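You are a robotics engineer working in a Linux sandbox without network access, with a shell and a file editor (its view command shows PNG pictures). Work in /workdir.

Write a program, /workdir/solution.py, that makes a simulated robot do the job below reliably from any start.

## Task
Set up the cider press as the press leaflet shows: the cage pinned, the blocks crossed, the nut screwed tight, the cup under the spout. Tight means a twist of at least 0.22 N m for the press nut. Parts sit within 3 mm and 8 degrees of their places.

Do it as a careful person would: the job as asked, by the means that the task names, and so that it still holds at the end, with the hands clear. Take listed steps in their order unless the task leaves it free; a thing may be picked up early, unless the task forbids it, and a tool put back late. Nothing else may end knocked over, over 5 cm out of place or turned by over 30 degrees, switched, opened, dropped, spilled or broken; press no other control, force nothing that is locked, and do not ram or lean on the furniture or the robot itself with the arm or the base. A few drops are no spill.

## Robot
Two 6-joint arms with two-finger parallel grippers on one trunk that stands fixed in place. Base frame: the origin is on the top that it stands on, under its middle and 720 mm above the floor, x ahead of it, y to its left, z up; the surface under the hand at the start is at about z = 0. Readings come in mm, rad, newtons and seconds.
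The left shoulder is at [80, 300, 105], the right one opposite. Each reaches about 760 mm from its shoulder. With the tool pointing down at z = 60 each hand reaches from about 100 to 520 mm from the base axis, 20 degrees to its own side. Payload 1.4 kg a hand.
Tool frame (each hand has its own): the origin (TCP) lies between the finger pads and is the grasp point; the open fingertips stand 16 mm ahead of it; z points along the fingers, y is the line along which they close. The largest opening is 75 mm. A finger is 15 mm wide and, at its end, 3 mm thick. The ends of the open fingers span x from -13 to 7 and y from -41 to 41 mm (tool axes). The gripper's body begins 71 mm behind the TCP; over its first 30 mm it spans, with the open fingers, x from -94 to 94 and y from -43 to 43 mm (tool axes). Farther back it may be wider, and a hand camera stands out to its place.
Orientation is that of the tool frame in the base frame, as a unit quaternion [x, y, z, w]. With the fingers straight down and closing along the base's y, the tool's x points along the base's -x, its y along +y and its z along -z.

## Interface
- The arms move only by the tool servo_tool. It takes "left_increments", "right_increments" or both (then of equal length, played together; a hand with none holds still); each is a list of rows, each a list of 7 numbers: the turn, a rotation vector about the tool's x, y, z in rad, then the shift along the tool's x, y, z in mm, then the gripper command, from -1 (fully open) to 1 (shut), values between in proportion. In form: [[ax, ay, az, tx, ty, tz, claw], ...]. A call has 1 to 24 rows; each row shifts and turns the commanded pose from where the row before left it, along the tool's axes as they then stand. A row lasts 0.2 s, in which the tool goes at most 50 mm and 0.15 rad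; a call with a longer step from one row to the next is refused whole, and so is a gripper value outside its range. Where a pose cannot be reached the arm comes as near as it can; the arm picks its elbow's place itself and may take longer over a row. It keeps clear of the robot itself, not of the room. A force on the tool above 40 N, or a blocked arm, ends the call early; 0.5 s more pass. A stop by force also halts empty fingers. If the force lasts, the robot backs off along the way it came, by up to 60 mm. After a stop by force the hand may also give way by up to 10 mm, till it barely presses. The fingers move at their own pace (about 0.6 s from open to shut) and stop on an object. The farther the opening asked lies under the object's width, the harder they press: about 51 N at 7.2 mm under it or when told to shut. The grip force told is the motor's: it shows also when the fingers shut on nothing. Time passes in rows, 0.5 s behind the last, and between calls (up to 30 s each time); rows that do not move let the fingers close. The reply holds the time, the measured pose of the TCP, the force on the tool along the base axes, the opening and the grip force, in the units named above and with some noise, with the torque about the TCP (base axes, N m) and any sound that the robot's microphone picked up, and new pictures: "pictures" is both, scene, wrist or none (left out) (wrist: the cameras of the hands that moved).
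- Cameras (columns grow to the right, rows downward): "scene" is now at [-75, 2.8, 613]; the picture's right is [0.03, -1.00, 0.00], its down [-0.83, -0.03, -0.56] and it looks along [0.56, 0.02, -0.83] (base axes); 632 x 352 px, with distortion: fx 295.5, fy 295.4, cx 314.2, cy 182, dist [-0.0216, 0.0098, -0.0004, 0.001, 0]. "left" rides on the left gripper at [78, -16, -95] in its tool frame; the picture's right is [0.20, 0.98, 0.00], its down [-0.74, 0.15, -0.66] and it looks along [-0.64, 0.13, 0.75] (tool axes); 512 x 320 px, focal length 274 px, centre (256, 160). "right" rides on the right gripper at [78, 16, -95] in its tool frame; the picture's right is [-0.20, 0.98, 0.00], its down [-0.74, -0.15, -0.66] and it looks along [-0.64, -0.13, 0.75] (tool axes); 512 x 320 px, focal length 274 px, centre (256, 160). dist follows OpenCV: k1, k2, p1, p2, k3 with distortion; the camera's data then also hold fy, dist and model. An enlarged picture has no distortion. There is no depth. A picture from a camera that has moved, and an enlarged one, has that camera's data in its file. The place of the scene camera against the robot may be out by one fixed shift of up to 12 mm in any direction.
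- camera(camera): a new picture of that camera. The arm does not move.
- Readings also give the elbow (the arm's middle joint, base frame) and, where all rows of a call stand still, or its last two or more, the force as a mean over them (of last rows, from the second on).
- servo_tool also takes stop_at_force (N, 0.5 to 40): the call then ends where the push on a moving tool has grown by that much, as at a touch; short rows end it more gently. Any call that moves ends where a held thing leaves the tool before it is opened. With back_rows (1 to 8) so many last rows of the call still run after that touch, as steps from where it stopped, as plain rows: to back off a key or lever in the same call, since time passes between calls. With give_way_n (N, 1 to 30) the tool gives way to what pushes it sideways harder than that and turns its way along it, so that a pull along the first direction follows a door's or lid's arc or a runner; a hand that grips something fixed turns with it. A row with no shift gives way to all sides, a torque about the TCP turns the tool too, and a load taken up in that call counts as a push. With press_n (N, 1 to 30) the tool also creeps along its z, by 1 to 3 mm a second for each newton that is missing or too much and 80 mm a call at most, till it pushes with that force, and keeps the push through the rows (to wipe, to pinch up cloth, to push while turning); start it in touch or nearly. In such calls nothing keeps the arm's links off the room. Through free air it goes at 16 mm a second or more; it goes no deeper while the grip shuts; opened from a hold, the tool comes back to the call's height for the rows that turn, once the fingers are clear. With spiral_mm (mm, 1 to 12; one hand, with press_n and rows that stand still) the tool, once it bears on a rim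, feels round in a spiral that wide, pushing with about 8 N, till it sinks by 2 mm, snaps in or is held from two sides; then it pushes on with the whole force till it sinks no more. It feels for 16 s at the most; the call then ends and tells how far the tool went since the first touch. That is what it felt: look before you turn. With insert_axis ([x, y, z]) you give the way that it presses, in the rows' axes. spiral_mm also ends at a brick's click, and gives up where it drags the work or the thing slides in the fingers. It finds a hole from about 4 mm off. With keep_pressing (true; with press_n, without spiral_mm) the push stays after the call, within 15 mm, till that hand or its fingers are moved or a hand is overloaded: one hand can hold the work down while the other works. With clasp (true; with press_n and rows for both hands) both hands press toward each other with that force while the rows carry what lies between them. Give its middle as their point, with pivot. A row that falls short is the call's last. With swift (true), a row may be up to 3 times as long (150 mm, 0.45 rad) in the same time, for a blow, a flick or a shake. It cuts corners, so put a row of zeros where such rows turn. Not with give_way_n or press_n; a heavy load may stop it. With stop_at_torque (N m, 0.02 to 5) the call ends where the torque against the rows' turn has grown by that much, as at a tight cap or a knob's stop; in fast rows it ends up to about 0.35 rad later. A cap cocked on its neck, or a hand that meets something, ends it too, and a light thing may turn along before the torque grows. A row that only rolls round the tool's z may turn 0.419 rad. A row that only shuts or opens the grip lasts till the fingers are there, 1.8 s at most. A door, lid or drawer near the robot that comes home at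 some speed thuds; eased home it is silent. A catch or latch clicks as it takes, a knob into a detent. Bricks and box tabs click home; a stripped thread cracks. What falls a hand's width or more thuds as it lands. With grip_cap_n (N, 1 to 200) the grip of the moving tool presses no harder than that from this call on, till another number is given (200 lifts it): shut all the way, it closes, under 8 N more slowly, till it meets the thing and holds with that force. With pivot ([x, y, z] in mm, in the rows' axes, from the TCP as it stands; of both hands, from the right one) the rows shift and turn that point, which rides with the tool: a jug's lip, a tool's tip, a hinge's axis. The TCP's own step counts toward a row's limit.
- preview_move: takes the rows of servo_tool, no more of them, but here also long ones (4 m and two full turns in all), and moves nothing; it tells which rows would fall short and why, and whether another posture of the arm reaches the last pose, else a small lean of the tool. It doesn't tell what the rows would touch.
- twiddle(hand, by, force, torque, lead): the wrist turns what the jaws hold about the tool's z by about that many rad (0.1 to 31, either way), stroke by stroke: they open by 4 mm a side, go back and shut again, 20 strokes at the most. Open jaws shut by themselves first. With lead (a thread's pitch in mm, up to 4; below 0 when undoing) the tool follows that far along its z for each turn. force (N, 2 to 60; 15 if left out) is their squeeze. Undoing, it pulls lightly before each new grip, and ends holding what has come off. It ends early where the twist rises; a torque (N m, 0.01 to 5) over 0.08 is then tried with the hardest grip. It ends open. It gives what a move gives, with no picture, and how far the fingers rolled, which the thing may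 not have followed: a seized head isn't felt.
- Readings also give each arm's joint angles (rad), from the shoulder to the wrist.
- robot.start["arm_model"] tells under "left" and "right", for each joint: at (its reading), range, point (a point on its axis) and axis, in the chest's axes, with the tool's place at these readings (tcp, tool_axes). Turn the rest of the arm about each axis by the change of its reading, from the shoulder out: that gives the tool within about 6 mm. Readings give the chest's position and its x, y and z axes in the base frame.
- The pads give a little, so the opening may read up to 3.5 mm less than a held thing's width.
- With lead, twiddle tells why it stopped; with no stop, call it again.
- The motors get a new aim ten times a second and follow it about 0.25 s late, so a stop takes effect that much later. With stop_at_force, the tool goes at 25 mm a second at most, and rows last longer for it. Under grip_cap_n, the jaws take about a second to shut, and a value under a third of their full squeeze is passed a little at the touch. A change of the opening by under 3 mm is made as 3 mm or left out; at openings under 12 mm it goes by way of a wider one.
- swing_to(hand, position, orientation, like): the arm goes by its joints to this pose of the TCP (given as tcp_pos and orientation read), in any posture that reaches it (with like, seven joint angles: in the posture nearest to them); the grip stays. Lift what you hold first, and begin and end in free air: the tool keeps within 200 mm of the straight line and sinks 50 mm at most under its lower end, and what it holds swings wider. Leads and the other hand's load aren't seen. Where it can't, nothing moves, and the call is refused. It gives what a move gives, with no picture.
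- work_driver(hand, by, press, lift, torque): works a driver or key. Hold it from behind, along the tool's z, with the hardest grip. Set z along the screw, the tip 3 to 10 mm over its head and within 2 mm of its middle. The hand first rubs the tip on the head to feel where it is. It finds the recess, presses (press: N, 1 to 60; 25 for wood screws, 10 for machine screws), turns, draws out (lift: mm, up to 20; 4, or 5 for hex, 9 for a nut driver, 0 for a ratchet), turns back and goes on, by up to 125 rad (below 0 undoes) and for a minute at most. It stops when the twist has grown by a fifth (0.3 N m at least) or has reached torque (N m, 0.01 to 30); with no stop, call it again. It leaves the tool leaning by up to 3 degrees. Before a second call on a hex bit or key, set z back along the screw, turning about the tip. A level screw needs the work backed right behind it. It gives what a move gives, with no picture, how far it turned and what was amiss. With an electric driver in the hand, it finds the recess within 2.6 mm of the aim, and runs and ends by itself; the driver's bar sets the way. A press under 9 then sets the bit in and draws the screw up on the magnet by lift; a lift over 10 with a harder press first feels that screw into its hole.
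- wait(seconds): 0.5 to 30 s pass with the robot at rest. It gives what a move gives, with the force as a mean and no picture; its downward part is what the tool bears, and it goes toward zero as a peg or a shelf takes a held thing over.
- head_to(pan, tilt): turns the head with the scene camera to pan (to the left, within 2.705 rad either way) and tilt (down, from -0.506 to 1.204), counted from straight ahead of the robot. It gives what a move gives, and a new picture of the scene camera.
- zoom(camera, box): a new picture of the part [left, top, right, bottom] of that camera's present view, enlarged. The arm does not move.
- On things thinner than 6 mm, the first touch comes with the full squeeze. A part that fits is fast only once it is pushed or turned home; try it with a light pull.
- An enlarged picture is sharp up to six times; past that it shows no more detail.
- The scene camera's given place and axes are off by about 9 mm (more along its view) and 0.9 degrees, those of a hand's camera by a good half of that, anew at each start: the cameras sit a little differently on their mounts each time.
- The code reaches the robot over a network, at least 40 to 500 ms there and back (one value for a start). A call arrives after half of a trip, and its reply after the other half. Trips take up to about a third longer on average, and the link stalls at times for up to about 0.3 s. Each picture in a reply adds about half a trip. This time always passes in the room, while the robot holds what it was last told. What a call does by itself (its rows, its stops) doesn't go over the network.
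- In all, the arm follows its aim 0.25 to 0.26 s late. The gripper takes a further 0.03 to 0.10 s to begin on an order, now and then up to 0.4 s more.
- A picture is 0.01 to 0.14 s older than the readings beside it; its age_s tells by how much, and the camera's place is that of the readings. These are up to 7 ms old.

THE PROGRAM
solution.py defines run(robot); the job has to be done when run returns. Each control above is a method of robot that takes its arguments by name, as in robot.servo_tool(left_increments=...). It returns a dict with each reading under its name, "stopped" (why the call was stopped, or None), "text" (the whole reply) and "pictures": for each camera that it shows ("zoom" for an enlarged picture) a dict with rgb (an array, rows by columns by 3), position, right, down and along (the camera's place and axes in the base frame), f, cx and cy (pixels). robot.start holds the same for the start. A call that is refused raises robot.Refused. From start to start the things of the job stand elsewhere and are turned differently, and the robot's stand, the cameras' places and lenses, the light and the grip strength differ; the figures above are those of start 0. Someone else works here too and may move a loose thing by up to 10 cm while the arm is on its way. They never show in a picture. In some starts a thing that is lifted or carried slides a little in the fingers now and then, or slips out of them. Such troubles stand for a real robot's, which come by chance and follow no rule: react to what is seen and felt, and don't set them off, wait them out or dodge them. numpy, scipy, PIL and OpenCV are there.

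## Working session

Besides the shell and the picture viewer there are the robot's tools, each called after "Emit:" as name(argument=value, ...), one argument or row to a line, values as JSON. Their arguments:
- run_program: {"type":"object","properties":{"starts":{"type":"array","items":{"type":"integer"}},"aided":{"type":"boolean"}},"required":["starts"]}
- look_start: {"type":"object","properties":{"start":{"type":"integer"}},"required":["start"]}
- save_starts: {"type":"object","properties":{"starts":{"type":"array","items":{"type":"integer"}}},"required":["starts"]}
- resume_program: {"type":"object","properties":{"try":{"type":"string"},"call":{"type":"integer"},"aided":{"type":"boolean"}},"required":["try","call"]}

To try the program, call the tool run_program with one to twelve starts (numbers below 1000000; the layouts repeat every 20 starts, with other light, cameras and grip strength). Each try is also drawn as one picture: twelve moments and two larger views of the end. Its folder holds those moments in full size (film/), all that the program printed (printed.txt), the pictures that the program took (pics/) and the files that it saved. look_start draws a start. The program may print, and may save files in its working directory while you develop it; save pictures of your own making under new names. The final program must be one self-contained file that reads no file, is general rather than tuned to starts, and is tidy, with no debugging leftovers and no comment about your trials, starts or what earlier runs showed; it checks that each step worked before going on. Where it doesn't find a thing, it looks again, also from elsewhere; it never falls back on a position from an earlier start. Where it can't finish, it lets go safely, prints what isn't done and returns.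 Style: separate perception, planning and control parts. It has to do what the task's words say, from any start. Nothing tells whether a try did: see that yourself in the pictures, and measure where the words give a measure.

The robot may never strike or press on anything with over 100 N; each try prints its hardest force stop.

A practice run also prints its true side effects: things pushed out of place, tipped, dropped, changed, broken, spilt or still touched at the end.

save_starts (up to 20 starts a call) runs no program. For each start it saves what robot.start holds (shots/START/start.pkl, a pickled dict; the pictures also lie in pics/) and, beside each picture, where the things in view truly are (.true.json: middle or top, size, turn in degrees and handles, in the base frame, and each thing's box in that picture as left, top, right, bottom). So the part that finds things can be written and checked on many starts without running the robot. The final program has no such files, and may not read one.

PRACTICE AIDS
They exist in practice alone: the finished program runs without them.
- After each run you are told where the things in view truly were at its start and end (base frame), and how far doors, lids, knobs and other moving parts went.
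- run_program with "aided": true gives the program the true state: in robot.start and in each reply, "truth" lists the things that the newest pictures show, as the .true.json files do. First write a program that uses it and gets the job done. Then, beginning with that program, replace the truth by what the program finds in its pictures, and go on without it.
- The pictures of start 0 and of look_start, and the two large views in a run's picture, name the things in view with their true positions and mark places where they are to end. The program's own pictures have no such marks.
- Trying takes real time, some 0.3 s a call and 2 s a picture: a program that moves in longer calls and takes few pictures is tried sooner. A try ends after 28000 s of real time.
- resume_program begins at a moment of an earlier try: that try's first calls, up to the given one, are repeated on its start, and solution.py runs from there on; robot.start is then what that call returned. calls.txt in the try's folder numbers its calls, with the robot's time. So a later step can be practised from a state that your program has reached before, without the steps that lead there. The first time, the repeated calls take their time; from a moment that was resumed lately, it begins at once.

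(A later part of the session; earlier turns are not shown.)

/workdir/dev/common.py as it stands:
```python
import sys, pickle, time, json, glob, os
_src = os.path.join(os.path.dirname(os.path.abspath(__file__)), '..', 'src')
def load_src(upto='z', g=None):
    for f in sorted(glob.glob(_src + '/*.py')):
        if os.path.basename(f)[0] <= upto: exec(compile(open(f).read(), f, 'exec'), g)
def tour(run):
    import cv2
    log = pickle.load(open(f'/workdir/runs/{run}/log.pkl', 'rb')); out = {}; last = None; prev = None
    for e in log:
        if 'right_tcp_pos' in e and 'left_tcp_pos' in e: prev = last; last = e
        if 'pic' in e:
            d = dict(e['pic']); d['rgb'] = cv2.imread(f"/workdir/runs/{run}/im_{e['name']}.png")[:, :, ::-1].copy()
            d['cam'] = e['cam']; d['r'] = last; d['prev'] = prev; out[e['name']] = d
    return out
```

```bash
cd /workdir && cat src/c_vision.py src/d_search.py
```

```text
# ======================================================================================
# Perception: edges of shapes in pictures
# ======================================================================================

class Picture:
    """A picture without distortion, as smoothed channels of brightness, redness and yellowness."""

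    def __init__(self, data, camera):
        self.camera, self.rgb = camera, np.asarray(data["rgb"])
        self.f, self.middle = float(data["f"]), np.array([data["cx"], data["cy"]], float) - 0.5
        self.height, self.width = self.rgb.shape[:2]
        u, _, v = np.linalg.svd(np.array([data["right"], data["down"], data["along"]], float).T)
        self.told = pose(data["position"], u @ v)
        logs = np.log(cv2.GaussianBlur(self.rgb.astype(np.float32), (0, 0), 0.7) + 25)
        self.channels = cv2.transform(logs, np.array([[0.35, 0.45, 0.2], [1.5, -1.5, 0], [0, 1, -1]], np.float32))

    def project(self, eye, points):
        local = (np.asarray(points, float) - eye[:3, 3]) @ eye[:3, :3]
        depth = np.maximum(local[..., 2], 1.0)
        return local[..., :2] / depth[..., None] * self.f + self.middle, depth

    def rays(self, eye, pixels):
        flat = (np.asarray(pixels, float) - self.middle) / self.f
        return np.concatenate([flat, np.ones(flat.shape[:-1] + (1,))], -1) @ eye[:3, :3].T

    def holds(self, pixels, border=2):
        return ((pixels > border) & (pixels < [self.width - 1 - border, self.height - 1 - border])).all(-1)

    def steps_across(self, pixels, normals, looks, reach):
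        """Edge strength (0 to 1) at each whole pixel of offset along the normals, and the exact offsets."""
        across = np.arange(-reach - 3, reach + 4)
        tangents = normals[:, ::-1] * [1, -1]
        strip = 0
        for side in (-1.5, 0, 1.5):
            at = (pixels + side * tangents)[:, None] + across[None, :, None] * normals[:, None]
            strip = strip + cv2.remap(self.channels, at.astype(np.float32), None, cv2.INTER_LINEAR,
                                      borderMode=cv2.BORDER_REPLICATE) / 3
        step = strip[:, 2:] - strip[:, :-2]
        size = np.sqrt((step ** 2).sum(-1))
        wrong = ((looks == DARK)[:, None] & (step[..., 0] < 0)) | ((looks == RED)[:, None] & (step[..., 1] > 0))
        size = np.where(wrong, 0.2 * size, size)
        before, here, after = size[:, 1:-3], size[:, 2:-2], size[:, 3:-1]
        sharp = np.maximum(here - 0.25 * (size[:, :-4] + size[:, 4:]), 0) ** 2
        strength = np.where((here >= before) & (here > after), sharp / (sharp + 0.045 ** 2), 0) * (0.75 + 0.25 * here / (here + 0.3))
        return strength, across[3:-3] + 0.5 * (before - after) / np.minimum(before - 2 * here + after, -1e-6).clip(max=-1e-6)


def merged_picture(parts):
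    """One picture from enlarged parts of the same view; later parts cover earlier ones."""
    f = max(part["f"] for part in parts)
    base, grow = parts[0], f / parts[0]["f"]
    size = np.round(np.array(base["rgb"].shape[1::-1]) * grow).astype(int)
    middle = np.array([base["cx"], base["cy"]]) * grow
    rgb = np.zeros((size[1], size[0], 3), np.uint8)
    for part in parts:
        scale = f / part["f"]
        corner = middle - 0.5 - scale * (np.array([part["cx"], part["cy"]]) - 0.5)
        cv2.warpAffine(np.ascontiguousarray(part["rgb"]), np.column_stack([scale * np.eye(2), corner]), tuple(size),
                       rgb, cv2.INTER_CUBIC, cv2.BORDER_TRANSPARENT)
    return Picture({**base, "rgb": rgb, "f": f, "cx": middle[0], "cy": middle[1]}, "scene")


def shown_edges(shape, eye_at):
    """Which edges face an eye at this place in the shape's frame, and which are outlines."""
    toward = unit(eye_at - (shape.a + shape.b) / 2)
    facing1, facing2 = (toward * shape.n1).sum(1), (toward * shape.n2).sum(1)
    outline = (facing1 > 0) != (facing2 > 0)
    return np.nonzero(outline | (~shape.smooth & (np.minimum(facing1, facing2) > 0.08)))[0], outline


class Samples:
    """Points along the edges of a shape that a picture should show."""

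    def __init__(self, shape, T, picture, eye, blockers=(), most=260):
        eye_local = apply(inv(T), eye[:3, 3])
        shown, outline = shown_edges(shape, eye_local)
        (a, depth_a), (b, depth_b) = (picture.project(eye, apply(T, p[shown])) for p in (shape.a, shape.b))
        ahead = np.minimum(depth_a, depth_b) > 15
        outside = ((np.maximum(a, b) < 0) | (np.minimum(a, b) > [picture.width, picture.height])).any(1)
        lengths = np.linalg.norm(b - a, axis=1) * ahead
        whole, lengths = lengths.sum(), lengths * ~outside
        self.spacing = max(3.0, lengths.sum() / (1.6 * most))
        k, share = spread_over(lengths, self.spacing)
        index = shown[k]
        local = shape.a[index] + share[:, None] * (shape.b - shape.a)[index]
        points = apply(T, local)
        pixels, depth = picture.project(eye, points)
        outward = (shape.n1 + shape.n2)[index]
        keep = picture.holds(pixels)
        self.framed = keep.sum() * self.spacing / max(whole, 1.0)
        keep[keep] = ~shape.solids.hide(local[keep], eye_local, -0.6)
        self.in_view = keep.sum()
        for solids, margin in blockers:
            keep[keep] = ~solids.hide(points[keep], eye[:3, 3], margin)
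        normals = unit((b - a)[k][:, ::-1] * [1, -1])
        beyond = picture.project(eye, apply(T, local + 0.2 * outward))[0] - pixels
        normals *= np.where((beyond * normals).sum(1) < 0, -1, 1)[:, None]
        self.index, self.share, self.local, self.points = index[keep], share[keep], local[keep], points[keep]
        self.pixels, self.depth, self.normals = pixels[keep], depth[keep], normals[keep]
        self.outline = outline[self.index]
        self.look = np.where(self.outline, shape.look[self.index], PLAIN)
        self.weight = shape.weight[self.index] * np.where(self.outline, 1, 0.6)
        self.scale = picture.f / self.depth
        flat = (self.pixels - picture.middle) / picture.f
        pull = np.column_stack([self.normals, -(self.normals * flat).sum(1)]) * self.scale[:, None] @ eye[:3, :3].T
        self.jacobian = np.hstack([pull, np.cross(self.points, pull)])

    def __len__(self):
        return len(self.index)

    def tint(self, picture):
        """The usual step of each channel from outside the outline to inside it."""
        spots, across = self.pixels[self.outline], (self.scale[:, None] * self.normals)[self.outline]
        if not len(spots):
            return np.zeros(3)
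        inside, outside = (cv2.remap(picture.channels, at[None].astype(np.float32), None, cv2.INTER_LINEAR)[0]
                           for at in (spots - 3 * across, spots + 10 * across))
        return np.median(inside - outside, axis=0)


def edge_maps(channels, spread, floor=0.05):
    """Eight maps, one for each direction of the edge normal, of how near such an edge lies."""
    gx, gy = (cv2.Sobel(channels, cv2.CV_32F, *d, scale=0.25) for d in ((1, 0), (0, 1)))
    xx, yy, xy = (gx * gx).sum(-1), (gy * gy).sum(-1), (gx * gy).sum(-1)
    size, angle = np.sqrt(xx + yy), 0.5 * np.arctan2(2 * xy, xx - yy)
    sharp = np.maximum(size - cv2.GaussianBlur(size, (0, 0), 2.5), 0) ** 2
    strength = sharp / (sharp + (floor / 2) ** 2)
    sector = np.round(angle * 16 / np.pi).astype(np.int8) % 16
    kernel = cv2.getStructuringElement(cv2.MORPH_ELLIPSE, (2 * spread + 1,) * 2)
    maps = []
    for k in range(8):
        share = np.roll(np.array([1, 0.9, 0.35] + [0] * 11 + [0.35, 0.9], np.float32), 2 * k)
        near = cv2.GaussianBlur(cv2.dilate(strength * share[sector], kernel), (0, 0), 0.7 * spread)
        maps.append(near - 0.5 * cv2.blur(near, (10 * spread + 1,) * 2))
    return maps


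def sectors(normals):
    return np.round(np.arctan2(normals[:, 1], normals[:, 0]) * 8 / np.pi).astype(int) % 8


def peaks(score, count, apart):
    """The best few maxima of a map as (value, column, row)."""
    score, found = score.copy(), []
    for _ in range(count):
        _, value, _, (x, y) = cv2.minMaxLoc(score)
        found.append((value, x, y))
        cv2.circle(score, (x, y), apart, -9, -1)
    return found


def likely_shifts(picture, samples, shift_cov, slack):
    """Shifts in the picture that lay the samples on edges; `slack` is the misfit left after shifting."""
    shrink = float(np.clip(slack / 1.5, 1, 4))
    reach = int(min(3.2 * math.sqrt(np.linalg.eigvalsh(shift_cov)[1]), 260) / shrink) + 2
    spots = samples.pixels / shrink
    corner = np.floor(spots.min(0)) - reach
    size = (np.ceil(spots.max(0)) - corner).astype(int) + reach + 2
    source = picture.channels if shrink < 1.3 else cv2.GaussianBlur(picture.channels, (0, 0), 0.4 * shrink)
    patch = cv2.warpAffine(source, np.array([[shrink, 0, corner[0] * shrink], [0, shrink, corner[1] * shrink]]),
                           tuple(size), flags=cv2.WARP_INVERSE_MAP | cv2.INTER_LINEAR, borderMode=cv2.BORDER_REPLICATE)
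    maps, span = edge_maps(patch, 1 if slack < 1.5 else 2), 2 * reach + 1
    score = np.zeros((span, span), np.float32)
    for (x, y), k, weight in zip(np.round(spots - corner).astype(int) - reach, sectors(samples.normals), samples.weight):
        score += weight * maps[k][y:y + span, x:x + span]
    shifts = np.stack(np.meshgrid(*[np.arange(-reach, reach + 1) * shrink] * 2), -1)
    far = ((shifts @ np.linalg.inv(shift_cov)) * shifts).sum(-1)
    best = peaks((score / samples.weight.sum() - 0.004 * far).astype(np.float32), 3, 4)
    return [shifts[y, x] for value, x, y in best if value >= best[0][0] - 0.08]


class Fit:
    """Where a picture shows a shape. Twists are the shape's, against the eye, in the shape's own axes."""

    SCATTER = np.vstack([np.zeros(6), np.random.default_rng(0).normal(size=(39, 6))])

    def __init__(self, shape, T, picture, eye, cov, blockers=(), shifts=True):
        self.shape, self.prior, self.picture, self.eye, self.blockers = shape, T, picture, eye, blockers
        self.cov, self.stiffness = cov, np.linalg.inv(cov + 1e-10 * np.eye(6))
        self.pose, self.twist, self.match, self.seen, self.score = T, np.zeros(6), 0.0, 0.0, -1.0
        self.samples = samples = Samples(shape, T, picture, eye, blockers)
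        if len(samples) < 10:
            return
        starts = self.starts(samples) if shifts else [(np.zeros(6), cov)]
        tries = [self.refine(start, spread, 40) for start, spread in starts]
        tries = [t for t in tries if t]
        result = max(tries, key=lambda t: t["score"]) if tries else None
        for reach in (5, 3):
            result = result and self.refine(result["twist"], result["cov"] * 30, 8 if reach > 3 else 1, reach)
        if result:
            self.__dict__.update(result)

    def starts(self, samples):
        J = samples.jacobian @ adjoint(self.prior)
        if np.sqrt(((J @ self.cov) * J).sum(1)).mean() < 3.5:
            return [(np.zeros(6), self.cov)]
        middle, step = samples.local.mean(0), np.diag([0.1] * 3 + [0.001] * 3)
        here = self.picture.project(self.eye, apply(self.prior, middle))[0]
        A = np.array([(self.picture.project(self.eye, apply(moved(self.prior, d), middle))[0] - here) / d.sum()
                      for d in step]).T
        shift_cov = A @ self.cov @ A.T + 4 * np.eye(2)
        gain = self.cov @ A.T @ np.linalg.inv(shift_cov)
        left = self.cov - gain @ A @ self.cov
        slack = math.sqrt(max(((J @ left) * J).sum(1).mean() - 3.5, 0.5))
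        return [(gain @ shift, left) for shift in likely_shifts(self.picture, samples, shift_cov, slack)]

    def refine(self, start, spread, count, reach=None):
        """Draws `count` scattered guesses onto the nearest edges and keeps the best."""
        T = moved(self.prior, start)
        samples = Samples(self.shape, T, self.picture, self.eye, self.blockers)
        if len(samples) < 10:
            return None
        J = samples.jacobian @ adjoint(T)
        values, vectors = np.linalg.eigh(spread)
        guesses = self.SCATTER[:count] @ (vectors * np.sqrt(values.clip(0))).T
        sigma = np.sqrt(((J @ spread) * J).sum(1).mean())
        reach = reach or int(np.clip(3 * sigma + 2, 4, 36))
        strength, offset = self.picture.steps_across(samples.pixels, samples.normals, samples.look, reach)
        order = np.argsort(-strength, axis=1)[:, :2 + reach // 5]
        strength, offset = (np.take_along_axis(v, order, 1).astype(np.float32) for v in (strength, offset))
        noise = np.hypot(0.45, 0.22 * samples.scale)
        trust = samples.weight * np.minimum(samples.spacing / samples.scale / 6, 1) / noise ** 2
        outer = (J[:, :, None] * J[:, None]).reshape(-1, 36)
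        for widening in np.geomspace(max(reach / 6, 0.8), 0.3, 7 if count > 1 else 4):
            width = np.hypot(widening, 1.5 * noise).astype(np.float32)
            miss = (offset - (guesses @ J.T).astype(np.float32)[..., None]) / width[:, None]
            pull = strength ** 2 * np.exp(-0.5 * miss ** 2)
            total = pull.sum(-1)
            weight = trust * total / (total + 0.3)
            information = (weight @ outer).reshape(-1, 6, 6)
            drive = (weight * (pull * offset).sum(-1) / (total + 1e-9)) @ J
            guesses = np.linalg.solve(information + self.stiffness, (drive - self.stiffness @ start)[..., None])[..., 0]
        miss = (offset - (guesses @ J.T)[..., None]) / (2 * noise[:, None])
        hit = (strength * np.exp(-0.5 * miss ** 2)).max(-1)
        match = hit @ samples.weight / samples.weight.sum()
        far = (((start + guesses) @ self.stiffness) * (start + guesses)).sum(1)
        score = match - 0.003 * far
        k = score.argmax()
        found = moved(T, guesses[k])
        return {"pose": found, "twist": twist_between(self.prior, found), "match": match[k], "score": score[k],
                "far": far[k], "information": information[k], "drive": drive[k] + information[k] @ start,
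                "cov": np.linalg.inv(information[k] + self.stiffness), "samples": samples, "hit": hit[k],
                "seen": len(samples) / max(samples.in_view, 1)}


def mark_shows(kind, T, picture, eye, blockers):
    """How strongly the edges that tell a kind from its look-alikes show at this pose."""
    samples = Samples(kind.mark, T, picture, eye, [(kind.shape.solids.at(T), -0.8), *blockers], most=80)
    if len(samples) < 6:
        return 0.35
    strength = picture.steps_across(samples.pixels, samples.normals, samples.look, 1 + int(samples.scale.mean()))[0]
    return strength.max(1) @ samples.weight / samples.weight.sum()


# ======================================================================================
# Perception: searching the table for a shape
# ======================================================================================

TEMPLATE_POINTS, EDGE_LEVELS = 42, 6


@functools.lru_cache(None)
def template(shape, direction):
    """Points on the edges that show from a direction, about the shape's centre, and the edges' directions."""
    toward = unit(direction)
    eye_at = shape.centre + 700 * toward
    shown, outline = shown_edges(shape, eye_at)
    along = (shape.b - shape.a)[shown]
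    lengths = np.linalg.norm(np.cross(along, toward), axis=1) * (shape.weight * np.where(outline, 1, 0.6))[shown]
    k, share = spread_over(lengths, lengths.sum() / 160)
    points = shape.a[shown[k]] + share[:, None] * along[k]
    seen = np.nonzero(~shape.solids.hide(points, eye_at, -0.6))[0]
    chosen = seen[np.linspace(0, len(seen) - 1, TEMPLATE_POINTS).astype(int)]
    return points[chosen] - shape.centre, along[k[chosen]]


class TopView:
    """A picture's edges, laid on level planes over a box of a floor; arrays are indexed by x, then y."""

    def __init__(self, picture, eye, box, cell, contrast, floor):
        self.picture, self.eye, self.cell, self.box, self.floor = picture, eye, cell, np.array(box, float), floor
        self.eye_at = eye[:3, 3] - floor * UP
        self.cells = ((self.box[1] - self.box[0]) / cell).astype(int) + 1
        self.rim = 52 if cell < 4 else 40
        corner, size = self.box[0] - self.rim * cell, self.cells + 2 * self.rim
        heights = np.arange(0, min(45 * cell, 0.55 * self.eye_at[2]) + cell, cell)
        spots = corner + cell * np.arange(size.max())[:, None]
        spots = [self.eye_at[:2] + (spots - self.eye_at[:2]) * self.eye_at[2] / (self.eye_at[2] - z) for z in heights]
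        ends = np.array([s[n, [0, 1]] for s in (spots[0], spots[-1]) for n in (0, size - 1)])
        origin, fine = np.maximum(ends.min(0), corner - 200), cell / 2
        self.size = tuple(((np.minimum(ends.max(0), corner + size * cell + 200) - origin) / fine).astype(int)[::-1])
        self.index = [[np.round((s[:size[a], a] - origin[a]) / fine).astype(int) for a in (0, 1)] for s in spots]
        lens = np.array([[picture.f, 0, picture.middle[0]], [0, picture.f, picture.middle[1]], [0, 0, 1]])
        self.to_picture = lens @ eye[:3, :3].T @ np.column_stack([[0, fine, 0], [fine, 0, 0], [*origin, 0] - self.eye_at])
        blur = 0.3 * fine * picture.f / norm([*self.box.mean(0), 0] - self.eye_at)
        flat = self.flattened(cv2.GaussianBlur(picture.channels, (0, 0), blur), cv2.BORDER_REPLICATE)
        maps = [np.clip(m * EDGE_LEVELS / 0.85 + 1.2, 0, EDGE_LEVELS).astype(np.uint8) for m in edge_maps(flat, 2, contrast)]
        self.layers = np.array([[m.take(i, 0, mode="clip").take(k, 1, mode="clip") for m in maps] for i, k in self.index])

    def flattened(self, image, border):
        return cv2.warpPerspective(image, self.to_picture, self.size, borderMode=border,
                                   flags=cv2.WARP_INVERSE_MAP | cv2.INTER_LINEAR)

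    def erase(self, solids):
        """Lets what these solids cover in the picture count neither for nor against a shape."""
        free = np.ones((self.picture.height, self.picture.width), np.uint8)
        for pixels, depth in zip(*self.picture.project(self.eye, solids.corners)):
            if depth.min() > 20:
                outline = cv2.convexHull(pixels.astype(np.int32))
                cv2.fillConvexPoly(free, outline, 0)
                cv2.polylines(free, [outline], True, 0, 5)
        free = self.flattened(free, cv2.BORDER_CONSTANT)
        for layer, (i, k) in zip(self.layers, self.index):
            keep = free.take(i, 0, mode="clip").take(k, 1, mode="clip")
            layer *= keep
            layer += 2 - 2 * keep

    def search(self, shape, turns, count):
        """The likeliest few poses of a shape that touches the floor in one of these orientations."""
        heights = [-((shape.hull - shape.centre) @ R[2]).min() for R in turns]
        tiles = np.ceil(self.cells * self.cell / max(0.42 * self.eye_at[2], 100)).astype(int)
        cuts = [np.linspace(0, cells, n + 1).astype(int) for cells, n in zip(self.cells, tiles)]
        found = []
        for (i0, i1), (k0, k1) in itertools.product(*(zip(c, c[1:]) for c in cuts)):
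            windows = np.lib.stride_tricks.sliding_window_view(self.layers, (i1 - i0, k1 - k0), (2, 3))
            middle = self.box[0] + self.cell * np.array([i0 + i1, k0 + k1]) / 2
            for R, z in zip(turns, heights):
                toward = unit(self.eye_at - [*middle, z])
                points, along = (v @ R.T for v in template(shape, tuple(np.round(4 * toward @ R))))
                along = along[:, :2] - along[:, 2:] * toward[:2] / toward[2]
                i, k = np.round(points[:, :2] / self.cell).astype(int).clip(-self.rim, self.rim).T + self.rim
                layer = np.round((points[:, 2] + z) / self.cell).astype(int).clip(0, len(windows) - 1)
                score = windows[layer, sectors(along * [1, -1]), i + i0, k + k0].sum(0, dtype=np.uint8)
                for value, k, i in peaks(score, 1 if len(turns) > 3 else 3, 4):
                    found.append((value, np.array([*(self.box[0] + self.cell * np.array([i + i0, k + k0])), z]), R))
        poses = []
        for _, centre, R in sorted(found, key=lambda f: -f[0])[:60 * count]:
            T = pose(centre + self.floor * UP - R @ shape.centre, R)
            moves = [np.linalg.norm(apply(T - other, shape.hull), axis=1).max() for other in poses]
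            if min(moves, default=np.inf) > 0.17 * shape.radius + 8 and sum(m < shape.radius for m in moves) < 3:
                poses.append(T)
            if len(poses) == count:
                break
        return poses


@functools.lru_cache(None)
def orientations(kind, tilted):
    """The ways that a thing of this kind may stand: level, or tilted by a board's edge."""
    fineness = kind.cell * (3.2 if tilted else 2.2) / kind.shape.levers[2]
    count = math.ceil(2 * np.pi / kind.folds / fineness) if kind.folds else 1
    yaws = [rz(2 * np.pi * n / count / max(kind.folds, 1)) for n in range(count)]
    if not tilted:
        return [R for R in yaws if kind is not LEAFLET or R[0, 0] > 0.5]
    rings = round(kind.lean / max(0.14, 5 / kind.shape.radius))
    return [rot(kind.lean * ring / (rings + 0.3) * rz(a)[0]) @ R for ring in range(1, rings + 1)
            for a in np.arange(6 * ring) * np.pi / (3 * ring) for R in yaws]


@functools.lru_cache(None)
def fallen_orientations(kind):
    """The ways that a thing of this kind may lie after a fall."""
    count = math.ceil(2 * np.pi * kind.shape.radius / (2.6 * kind.cell))
    leans = [np.eye(3)] + [rot(0.22 * rz(a)[0]) for a in np.arange(4) * np.pi / 2]
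    return [rz(2 * np.pi * n / count) @ lean @ facing_down(down) for down in kind.falls for lean in leans for n in range(count)]


def variances(shift, turn):
    return np.diag(np.concatenate([np.broadcast_to(shift, 3), np.broadcast_to(turn, 3)]) ** 2.0)


def about(centre, cov):
    """The covariance of a pose's twist, from that of a twist about a point of it."""
    A = adjoint(pose(centre))
    return A @ cov @ A.T


def sighting_cov(shape, T, eye, across, along, turn):
    """A covariance that is wide along the line of sight."""
    ray = unit(apply(inv(T), eye[:3, 3]) - shape.centre)
    cov = variances(across, turn)
    cov[:3, :3] += along ** 2 * np.outer(ray, ray)
    return about(shape.centre, cov)


class Finder:
    """Searches one picture for things that lie within a box, on floors at these heights."""

    def __init__(self, picture, eye, box, blockers, floors=(0,)):
        self.picture, self.eye, self.box, self.floors = picture, eye, box, floors
        self.blockers, self.views = list(blockers), {}

    def view(self, kind, floor):
        key = (kind.cell, kind.contrast, floor)
        if key not in self.views:
            self.views[key] = TopView(self.picture, self.eye, self.box, *key)
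            self.views[key].erase(Solids.joined([solids for solids, _ in self.blockers]))
        return self.views[key]

    def explain(self, solids):
        self.blockers.append((solids, -0.3))
        for view in self.views.values():
            view.erase(solids)

    def fit(self, kind, T):
        """The fit near a pose, with its evidence: the match, lowered where little shows or the colour is wrong."""
        turn = 0.02 + 3.5 / kind.shape.radius if kind in PARTS else [0.01, 0.01, 0.03]
        cov = sighting_cov(kind.shape, T, self.eye, 3 if kind in PARTS else 5, 12, turn)
        fit = Fit(kind.shape, T, self.picture, self.eye, cov, self.blockers, shifts=False)
        fit.evidence = fit.score * min(1.0, 0.5 + 0.75 * fit.seen * min(1.0, fit.samples.framed + 0.3))
        if fit.match and kind.colour and not kind.colour(*fit.samples.tint(self.picture)):
            fit.evidence *= 0.7
        if kind.lean:
            fit.evidence -= min(0.07 * (tilt(fit.pose) / kind.lean) ** 2, 0.08)
        return fit

    def mark(self, kind, T):
        return mark_shows(kind, T, self.picture, self.eye, self.blockers)

    def best(self, kind, known, tilted, fallen):
        """The best fit of a kind, apart from those at the known places."""
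        fit = self.best_of(kind, known, orientations(kind, False))
        if tilted and kind.lean and fit.evidence < 0.68:
            fit = max(fit, self.best_of(kind, known, orientations(kind, True)), key=lambda f: f.evidence)
        fits = [fit]
        if fallen and kind.falls:
            fits.append(self.best_of(kind, known, fallen_orientations(kind)))
        elif kind in BOARDS:
            fits += [self.fit(kind, fit.pose @ pose(R=rz(n * np.pi / 2))) for n in (1, 2, 3)]
        elif kind is PRESS:
            turned = [fit.pose @ pose(R=rz(a)) for a in np.radians(np.arange(0, 360, 2))]
            fits = [self.fit(kind, max(turned, key=lambda T: self.mark(kind, T)))]
        return max(fits, key=lambda f: f.evidence)

    def best_of(self, kind, known, turns):
        count = 14 if kind in BOARDS or len(turns) > 300 else 7
        fits = [self.fit(kind, T) for floor in self.floors for T in self.view(kind, floor).search(kind.shape, turns, count)]
        for fit, place in itertools.product(fits, known):
            centre = apply(fit.pose, kind.shape.centre)
            if norm(np.cross(unit(centre - self.eye[:3, 3]), place - centre)) < 14:
                fit.evidence = 0.0
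        return max(fits, key=lambda f: f.evidence)
```

```bash
cd /workdir && cat dev/rec.py dev/show.py dev/look.py; ls dev runs | head -100
```

```text
# ---- practice add-on: watchdog + recorder
import signal, pickle, time, traceback
LOG = []; EVENTS = []; STATE = {'calls': 0, 'job': None, 'depth': 0}
class Recorder:
    def __init__(self, robot):
        self.robot, self.start, self.Refused = robot, robot.start, robot.Refused
        LOG.append(('start', {}, self.strip(robot.start)))
    def strip(self, r):
        e = {k: v for k, v in r.items() if k not in ('pictures', 'text')}
        e['pictures'] = {c: {k: v for k, v in p.items() if k != 'rgb'} for c, p in r.get('pictures', {}).items()}
        if r.get('stopped') or any(w in r.get('text', '') for w in ('sound', 'heard', 'microphone')): e['text'] = r.get('text')
        return e
    def __getattr__(self, name):
        def call(**kw):
            STATE['calls'] += 1
            try: r = getattr(self.robot, name)(**kw)
            except self.Refused as e:
                LOG.append((name, kw, {'refused': str(e)})); raise
            LOG.append((name, kw, self.strip(r))); return r
        return call
def snapshot():
    w = STATE['job'].world
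    return [(t.kind.name, w.pose(t), t.hand, t.lost, t.fitted, t.turns, t.fallen) for t in w.things]
def note(tag, **data):
    EVENTS.append(dict(tag=tag, call=STATE['calls'], **data))
def label_of(a):
    out = []
    for x in a:
        x = getattr(x, 'thing', x)
        out.append(x if isinstance(x, str) else str(getattr(x, 'name', None) or getattr(getattr(x, 'kind', None), 'name', '')))
    return ' '.join(filter(None, out))
def traced(cls, name):
    inner = getattr(cls, name)
    def outer(self, *a, **k):
        t = time.process_time(); label = label_of(a)
        if a and isinstance(a[0], Transfer): label += ' %s %.1f%s' % (a[0].hand, a[0].cost, ' via' * (a[0].spot is not None))
        note('>' + name, label=label)
        try: return inner(self, *a, **k)
        except Trouble as e: note('!' + name, label=str(e)); raise
        finally: note('<' + name, label=label, cpu=time.process_time() - t)
    setattr(cls, name, outer)
def pack(x):
    w = STATE['job'].world
    if isinstance(x, Thing): return {'thing': w.things.index(x) if x in w.things else None}
    if isinstance(x, Picture): return {'picture': x.camera}
    return type(x)(map(pack, x)) if isinstance(x, (list, tuple)) else x
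def logged(cls, name):
    inner = getattr(cls, name)
    def outer(self, *a, **k):
        top = not STATE['depth'] and STATE['job']
        if top: e = dict(tag='op', op=name, args=pack(a), kw=k, before=snapshot(), fallen=[x.name for x in STATE['job'].watcher.fallen])
        STATE['depth'] += 1
        try: r = inner(self, *a, **k)
        finally: STATE['depth'] -= 1
        if top:
            w = STATE['job'].world
            EVENTS.append(dict(e, call=STATE['calls'], after=snapshot(), result=pack(r), tools={h: w.tool(h) for h in SIDE}, joints={h: w.filter.value[h, 'joints'].copy() for h in SIDE},
                               eye=next((w.eye(x) for x in a if isinstance(x, Picture)), w.eye(Picture(self.scene, 'scene')) if name == 'survey' else None)))
        return r
    setattr(cls, name, outer)
def recorded(robot, main, limit=6300):
    def boom(*a): raise RuntimeError('watchdog')
    signal.signal(signal.SIGALRM, boom); signal.alarm(limit)
    for name in ('begin', 'do', 'recover', 'look_for', 'look_again', 'screw', 'adjust', 'review', 'make_room', 'leave'): traced(Job, name)
    for name in ('take', 'lower', 'land', 'let_go', 'drag', 'stir', 'stroke', 'set_down', 'withdraw'): traced(Skills, name)
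    for name in ('observe', 'calibrate', 'survey', 'search', 'find_turn'): logged(Watcher, name)
    for name in ('turn_frame', 'attach', 'detach', 'jolt', 'loosen', 'seat'): logged(World, name)
    try:
        STATE['job'] = job = Job(Recorder(robot)); main(job)
    except Exception: print(traceback.format_exc()[-700:])
    signal.alarm(0)
    pickle.dump((LOG, EVENTS), open('log.pkl', 'wb'))
def start_id(robot):
    return {295.5: 0, 276.4: 1, 238.8: 2, 282.9: 3, 229.6: 4, 272.0: 5, 234.1: 6, 251.2: 7, 238.6: 8, 248.5: 9, 271.7: 10, 229.5: 11, 240.0: 12, 230.0: 13, 253.5: 14, 244.6: 15, 296.8: 16, 221.0: 17, 282.1: 18, 275.8: 19}.get(round(robot.start['pictures']['scene']['f'], 1), -1)
def run(robot):
    recorded(robot, lambda job: job.run())
"""show.py RUN [from to]: lists the calls and events of a recorded try"""
import sys; sys.path.insert(0,'/workdir/dev')
from common import *
load_src('z', globals())
from dims import KINDS as TK
np.set_printoptions(precision=1, suppress=True, linewidth=170)
TRUE={'low-eyed cage half':LOW_HALF,'high-eyed cage half':HIGH_HALF,'locking pin':PIN,'half-moon lid':LID,'pressing block':BLOCK,'thrust plate':PLATE,'thrust washer':WASHER,'tasting cup':CUP,'press nut':NUT,'cider press':PRESS}
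CENTRE={k.name:np.array(TK[n][1],float) for n,k in TRUE.items() if n in TK}
CENTRE.update({'press':np.array([-12.0,0,104.5]),'nut':np.array([0,0,13.]),'cup':np.array([0,0,19.]),'pin':np.array([0,0,35.]),'washer':np.array([0,0,5.]),'plate':np.array([0,0,6.]),'block':np.array([0,0,11.])})
BY={k.name:k for k in KINDS}; NAME={k.name:n for n,k in TRUE.items()}
def true_of(truth,kind,c):
    ts=[t for t in truth if t['name']==NAME.get(kind)]
    return min(ts,key=lambda t:norm(np.array(t['centre'])-c),default=None)
def load(run): return pickle.load(open(f'/workdir/runs/{run}/log.pkl','rb'))
def v(x,d=0): return '('+' '.join('%.*f'%(d,a) for a in x)+')'
def line(i,c):
    name,kw,r=c; s='%3d'%i+(' '+name[:6] if name!='servo_tool' else '')
    for h in SIDE:
        if h+'_increments' in kw and 'refused' not in r:
            R=np.array(kw[h+'_increments']); s+=' t%.0f %s n%d d%.1f %s F%s g%.1f'%(r['clock'],h[0],len(R),norm(R[:,3:6].sum(0)),v(r[h+'_tcp_pos'],1),v(r[h+'_ft_force']),r[h+'_finger_gap'])
            if os.environ.get('TQ'): s+=' M%s a%.3f'%(v(r[h+'_wrist_torque'],2),heading(read_pose(r,h)))
    s+=''.join(' %s=%s'%(k[:9],x) for k,x in kw.items() if 'incr' not in k and k not in('box','camera'))
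    if r.get('stopped'): s+=' STOP '+r['stopped'][:90]
    if 'refused' in r: s+=' REFUSED '+r['refused']
    if r.get('text'): s+=' '.join(l for l in r['text'].split('\n') if 'sound' in l or 'heard' in l)[:100]
    return s
def seen(e,r):
    out=[]
    if e['op']=='observe' and len(e['args'])>1 and len(e['args'][1])<8:
        for f in e['args'][1]:
            if f['thing'] is None: continue
            n,T,h,lost=e['after'][f['thing']][:4]; c=apply(T,CENTRE[n]); tr=true_of(r.get('truth',[]),n,c)
            out.append('%s%s%s%s %s'%(n[:4],'*'*bool(h),'' if f in e['result'] else '?','L'*bool(lost),v(c-tr['centre'],1)+(' t%.0f/%d'%(np.degrees(tilt(T)),tr['tilt']) if tr['tilt'] or tilt(T)>0.03 else '') if tr else '@'+v(c)))
    return ' '.join(out)
if __name__=='__main__':
    LOG,EV=load(sys.argv[1]); a,b=(int(x) for x in sys.argv[2:4]) if len(sys.argv)>3 else (0,-1)
    for i,c in enumerate(LOG):
        es=[e for e in EV if e['call']==i]
        if a<=i<=b: print(line(i,c),' '.join(seen(e,c[2]) for e in es if e['tag']=='op'))
        for e in es:
            if (e['tag'][0]=='!' and not any(o['tag'][0]=='!' for o in es[:es.index(e)]) or e['tag'][0]=='>' and (b>0 or e['tag'] not in('>let_go','>withdraw','>land','>review'))) and (b<0 or a<=i<=b):
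                print(('\n' if e['tag']=='>do' and b<0 else ' ')+'%d%s'%(i,e['tag']),e.get('label','').replace('the ','') if e['tag']!='>lower' else '',end='' if b<0 else '\n')
    print()
"""look.py RUN calls..: montage of pictures with the LOGGED estimate drawn in (fast). SC, COLS, MOST env; a call 'sN' shows the survey ending at N"""
from perc import *
run=sys.argv[1]; R=Replay(run); ims=[]
for a in sys.argv[2:]:
    i=int(a.lstrip('s')); c,d=list(R.reply(i)['pictures'].items())[0]
    P=merged_picture([R.reply(k)['pictures']['zoom'] for k in range(i-6,i+1)]) if a[0]=='s' else Picture(d,'scene' if c=='zoom' else c)
    e=[e for e in R.EV if 'op' in e and e['call']<=i][-1]; eye=e.get('eye') if e['call']==i else None
    th=[(BY[r[0]].shape,r[1]) for r in e['after'] if not r[3] or os.environ.get('LOST')]
    sc=float(os.environ.get('SC',1.25))*(0.7 if a[0]=='s' else 1)
    im=overlay(None,P,sc,th,eye if eye is not None else P.told,int(os.environ.get('MOST',130)) if eye is not None else 0)
    cv2.putText(im,a,(3,16),0,0.6,(0,255,255),2); ims.append(im)
montage(ims,int(os.environ.get('COLS',2)))
dev:
armfit.py
armfit2.py
cal2.py
cal3.py
cal4.py
camoff.py
camoff2.py
common.py
cup.py
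det0.py
dims.py
exp8.py
exp9.py
explore.py
fake.py
fake1.py
fing.py
handsearch.py
hyst.py
ident.py
jumps.py
kin.py
lag.py
lag2.py
lag3.py
lag4.py
lagfit.py
lagfit2.py
look.py
mklay.py
mont.py
ops8.py
ov.py
perc.py
placed.py
places.py
plan0.py
plan1.py
plan2.py
rec.py
replay.py
sagfit.py
selfgap.py
selfscan.py
show.py
state.py
stats.py
stats2.py
sub.py
surv.py
t1.py
t2.py
t3.py
t4.py
t5.py
t6.py
t7.py
tq.py
track.py
turntest.py
ways.py

runs:
002_start1
003_start7
004_start7
005_start16
005_start2
005_start7
006_start1
006_start2
006_start3
006_start5
007_start0
007_start1
007_start10
007_start11
007_start12
007_start13
007_start14
007_start4
007_start6
007_start7
007_start8
007_start9
008_start10
008_start11
008_start13
008_start4
008_start6
008_start7
009_start0
009_start10
009_start11
009_start2
009_start4
009_start8
010_start22
010_start23
```

```bash
cd /workdir && export OMP_NUM_THREADS=1 OPENBLAS_NUM_THREADS=1; for s in 25 26 38; do echo "== $s"; python3 dev/show.py 011_start$s | cut -c1-420; done
```

```text
== 25
 0>begin  23>make_room 
23>do low-eyed cage half 23>take low-eyed half left 2.6 31>lower 
64>do high-eyed cage half 64>take high-eyed half left 2.5 via 75>lower  89>take high-eyed half right 0.5 98>lower 
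130>do high-eyed cage half 130>adjust high-eyed cage half high-eyed half 130>take high-eyed half right 0.3 138>lower 
155>do far locking pin 155>take pin right 0.3 161!take fingers did not get to pin 161>recover 
171>do far locking pin 171>take pin right 0.3 180>lower 
203>do locking pin by spout 203>take pin right 0.3 213>lower 
237>do far lid 237>take lid right 1.9 249>lower  250!lower lid slipped out of fingers 250>recover 
261>do far lid 261>take lid right 1.8 271>lower 
296>do near lid 296>take lid right 1.6 306>lower 
334>do left lower block 334>take block right 3.5 342>lower 
365>do right lower block 365>take block right 3.4 via 378>lower  391>take block right 1.3 400>lower 
420>do far upper block 420>take block right 1.5 430>lower 
453>do near upper block 453>take block right 4.7 via 464>lower  479>take block left 1.1 488>lower 
520>do thrust plate 520>take plate right 0.7 529>lower 
559>do washer 559>take washer left 3.1 via 569>lower  582>take washer right 1.3 593>lower 
619>do press nut 619>take nut right 0.3 630>lower 
655>do press nut 655>screw press nut nut 656>stir nut 669>stir nut 680>stroke nut 692>stroke nut 705>stroke nut 720>stroke nut 735>stroke nut
765>do cup 765>take cup left 2.8 775>lower 
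== 26
 0>begin  23>make_room 
23>do low-eyed cage half 23>take low-eyed half left 1.2 34>lower  73>make_room 
73>do low-eyed cage half 73>adjust low-eyed cage half low-eyed half 73>take low-eyed half right 0.3 83>lower 
99>do high-eyed cage half 99>take high-eyed half left 2.5 109>lower 
157>do far locking pin 157>take pin right 0.3 165>lower 
187>do locking pin by spout 187>take pin left 0.2 197>lower 
224>do far lid 224>take lid right 1.8 234>lower 
262>do near lid 262>take lid right 0.7 271>lower 
314>do left lower block 314>take block right 2.8 322>lower 
346>do right lower block 346>take block right 3.5 358>lower 
379>do far upper block 379>take block right 1.1 387>lower 
408>do near upper block 408>take block right 1.3 417>lower 
436>do thrust plate 436>take plate right 2.2 446>lower 
475>do washer 475>take washer right 2.7 486>lower 
510>do press nut 510>take nut right 0.3 518>lower 
540>do press nut 540>screw press nut nut 541>stir nut 554>stir nut 565>stroke nut 577>stroke nut 592>stroke nut 606>stroke nut 620>stroke nut 647>stroke nut
674>do cup 674>take cup right 2.3 680!take fingers did not get to cup 680>recover 
691>do cup 691>take cup right 2.2 702>lower 
== 38
 0>begin  23>make_room 
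23>do low-eyed cage half 23>take low-eyed half left 1.7 31!take fingers did not shut well on low-eyed half 31>recover  41>make_room 
41>do low-eyed cage half 41>take low-eyed half left 1.9 49!take fingers did not shut well on low-eyed half 49>recover  59>make_room 
59>do low-eyed cage half 59>take low-eyed half left 2.6 via 61!take low-eyed half is not where it was 61>recover  71>make_room 
71>do low-eyed cage half 71>take low-eyed half left 2.6 via 80>lower  94>take low-eyed half right 0.6 105>lower 
134>do high-eyed cage half 134>take high-eyed half left 2.5 via 144>lower  159>take high-eyed half right 0.6 170>lower 
196>do far locking pin 196>take pin right 0.2 206>lower 
231>do locking pin by spout 231>take pin right 0.3 242>lower 
265>do far lid 265>take lid right 2.0 273>lower 
300>do near lid 300>take lid right 0.6 308>lower 
332>do left lower block 332>take block right 3.6 via 343>lower  356>take block right 1.5 364>lower 
384>do right lower block 384>take block right 3.5 via 396>lower  411>take block right 1.4 420>lower 
439>do far upper block 439>take block right 1.6 449>lower 
479>do near upper block 479>look_again block 479>look_for block 488>take block right 2.3 498>lower 
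523>do thrust plate 523>look_again plate 523>look_for plate 532>drag plate right 546>take plate right 1.4 556>lower 
583>do washer 583>take washer right 3.3 591>lower 
613>do press nut 613>take nut right 0.9 615!take nut is not where it was 615>recover 
625>do press nut 625>take nut right 0.3 634>lower 
658>do press nut 658>screw press nut nut 659>stir nut 671>stir nut 683>stroke nut 694>stroke nut 707>stroke nut 722>stroke nut
```

```bash
cd /workdir && export OMP_NUM_THREADS=1 OPENBLAS_NUM_THREADS=1; python3 dev/show.py 011_start38 23 62 | cut -c1-200; echo; python3 dev/show.py 011_start25 155 162 | cut -c1-200; echo; python3 dev/show.py 011_start26 674 702 | cut -c1-200
```

```text
 23 zoom pres (1.2 0.0 0.6) 
 23>make_room 
 23>do low-eyed cage half
 23>take low-eyed half left 1.7
 24 t55 l n10 d291.3 (406.5 408.4 171.0) F(-1 -1 -1) g26.5 
 25 camera low-? (8.3 -0.9 2.3) t5/5
 26 t58 l n6 d45.0 (423.3 417.3 131.3) F(-1 -1 0) g26.5 
 27 camera low-? (8.3 -0.9 2.3) t5/5
 28 zoom low- (9.1 -0.3 1.6) t5/5
 29 t60 l n2 d3.5 (426.7 417.4 128.8) F(-6 -2 -3) g26.5 
 30 t62 l n8 d23.3 (426.4 418.2 106.8) F(-0 -0 1) g26.5 stop_at_f=18.0 
 31 t63 l n1 d0.0 (426.5 418.3 105.4) F(-0 0 0) g0.0 grip_cap_=200.0 
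 31!take fingers did not shut well on low-eyed half
 31>recover 
 31>withdraw left
 32 t65 l n6 d40.3 (426.1 418.0 140.9) F(0 1 -1) g0.0 
 32>withdraw right
 33 t68 l n11 d327.1 (346.6 279.2 415.5) F(-1 -0 0) g0.0 
 34 zoom 
 35 zoom 
 36 zoom 
 37 zoom 
 38 zoom 
 39 zoom 
 40 zoom 
 40>review 
 41 zoom pres (1.1 -0.4 0.7) 
 41>make_room 
 41>do low-eyed cage half
 41>take low-eyed half left 1.9
 42 t76 l n10 d309.3 (430.6 419.5 168.9) F(-1 -2 -1) g26.0 
 43 camera low-? (9.8 -0.6 1.6) t5/5
 44 t78 l n6 d44.1 (448.6 424.3 130.2) F(2 1 2) g26.0 
 45 camera low-? (9.8 -0.6 1.6) t5/5
 46 zoom low- (10.0 -0.4 1.4) t5/5
 47 t80 l n2 d2.9 (449.9 423.3 126.9) F(-5 -1 -2) g26.0 
 48 t83 l n8 d23.1 (449.9 423.2 104.9) F(2 1 2) g26.0 stop_at_f=18.0 
 49 t84 l n1 d0.0 (449.5 422.6 103.4) F(1 1 -0) g0.0 grip_cap_=200.0 
 49!take fingers did not shut well on low-eyed half
 49>recover 
 49>withdraw left
 50 t86 l n6 d40.2 (449.7 422.2 138.4) F(-1 -0 -2) g0.0 
 50>withdraw right
 51 t89 l n11 d337.7 (345.9 277.2 414.5) F(2 2 3) g0.0 
 52 zoom 
 53 zoom 
 54 zoom 
 55 zoom 
 56 zoom 
 57 zoom 
 58 zoom 
 58>review 
 59 zoom pres (0.8 -0.4 0.7) 
 59>make_room 
 59>do low-eyed cage half
 59>take low-eyed half left 2.6 via
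 60 t102 l n14 d287.8 (413.5 398.8 174.0) F(-2 -0 1) g26.0 
 61 camera low- (-3.2 14.7 8.8) t4/5
 61!take low-eyed half is not where it was
 61>recover 
 61>withdraw left
 62 t104 l n6 d39.6 (411.9 401.3 207.3) F(-1 0 -2) g26.0 
 62>withdraw right


155 zoom pres (-5.8 4.9 0.8) low- (-6.8 5.1 -0.1) high (-5.2 5.3 -0.2)  
 155>do far locking pin
 155>take pin right 0.3
156 t211 r n17 d584.7 (248.0 140.1 148.1) F(-1 -2 -1) g33.3 
157 camera pin (-11.7 6.2 -0.4) t3/0
158 t213 r n6 d42.6 (250.2 165.2 113.5) F(-2 -5 -1) g33.3 
159 camera pin (-11.6 6.2 -0.5) t2/0
160 t216 r n8 d23.6 (250.7 168.6 91.9) F(1 2 4) g33.3 stop_at_f=18.0 
161 t217 r n2 d3.3 (249.0 164.7 82.3) F(-4 -7 -2) g33.3 
 161!take fingers did not get to pin
 161>recover 
 161>withdraw left
 161>withdraw right
162 t218 r n6 d39.7 (248.6 165.2 123.1) F(-1 -3 -2) g33.3 


674 zoom  
 674>do cup
 674>take cup right 2.3
675 t909 r n21 d427.1 (292.7 87.4 201.6) F(-2 -7 -5) g72.2 
676 t912 r n10 d207.8 (129.0 170.0 107.0) F(-0 -3 -2) g72.2 
677 camera cup (4.6 0.4 1.5)
678 t914 r n6 d40.4 (124.9 172.1 67.3) F(0 -8 -2) g72.2 
679 camera cup (4.6 0.5 1.5)
680 t915 r n8 d24.9 (125.0 173.0 64.3) F(-0 -0 2) g72.2 stop_at_f=18.0 
 680!take fingers did not get to cup
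 680>recover 
 680>withdraw left
 680>withdraw right
681 t917 r n6 d39.9 (125.4 171.0 97.2) F(1 8 2) g72.2 
682 t922 r n21 d478.2 (403.8 -148.1 327.6) F(0 1 0) g72.2 
683 t924 r n10 d173.0 (361.8 -295.5 409.4) F(1 -3 5) g72.2 
684 zoom 
685 zoom 
686 zoom 
687 zoom 
688 zoom 
689 zoom 
690 zoom 
 690>review 
691 zoom  
 691>do cup
 691>take cup right 2.2
692 t931 r n19 d635.2 (132.7 170.4 111.7) F(-2 -7 -2) g72.2 
693 camera cup (4.5 0.3 1.6)
694 t933 r n6 d43.8 (128.1 172.6 68.4) F(-0 -1 -0) g72.2 
695 camera cup (4.4 0.4 1.5)
696 t936 r n8 d25.3 (128.7 171.9 41.2) F(-2 -6 -2) g72.2 stop_at_f=18.0 
697 t937 r n2 d2.5 (129.1 172.9 40.8) F(-1 -3 -1) g72.2 
698 t938 r n1 d2.0 (128.9 172.9 40.7) F(-0 1 0) g72.2 
699 t938 r n1 d2.1 (128.9 172.6 41.2) F(1 2 0) g72.2 
700 t940 r n1 d0.0 (129.1 172.3 44.3) F(1 -0 1) g54.6 grip_cap_=18.0 
701 t942 r n6 d29.9 (128.8 174.6 75.6) F(3 8 1) g54.6 stop_at_f=None 
702 camera cup* (4.3 0.1 2.1) t1/1
 702>lower 
```

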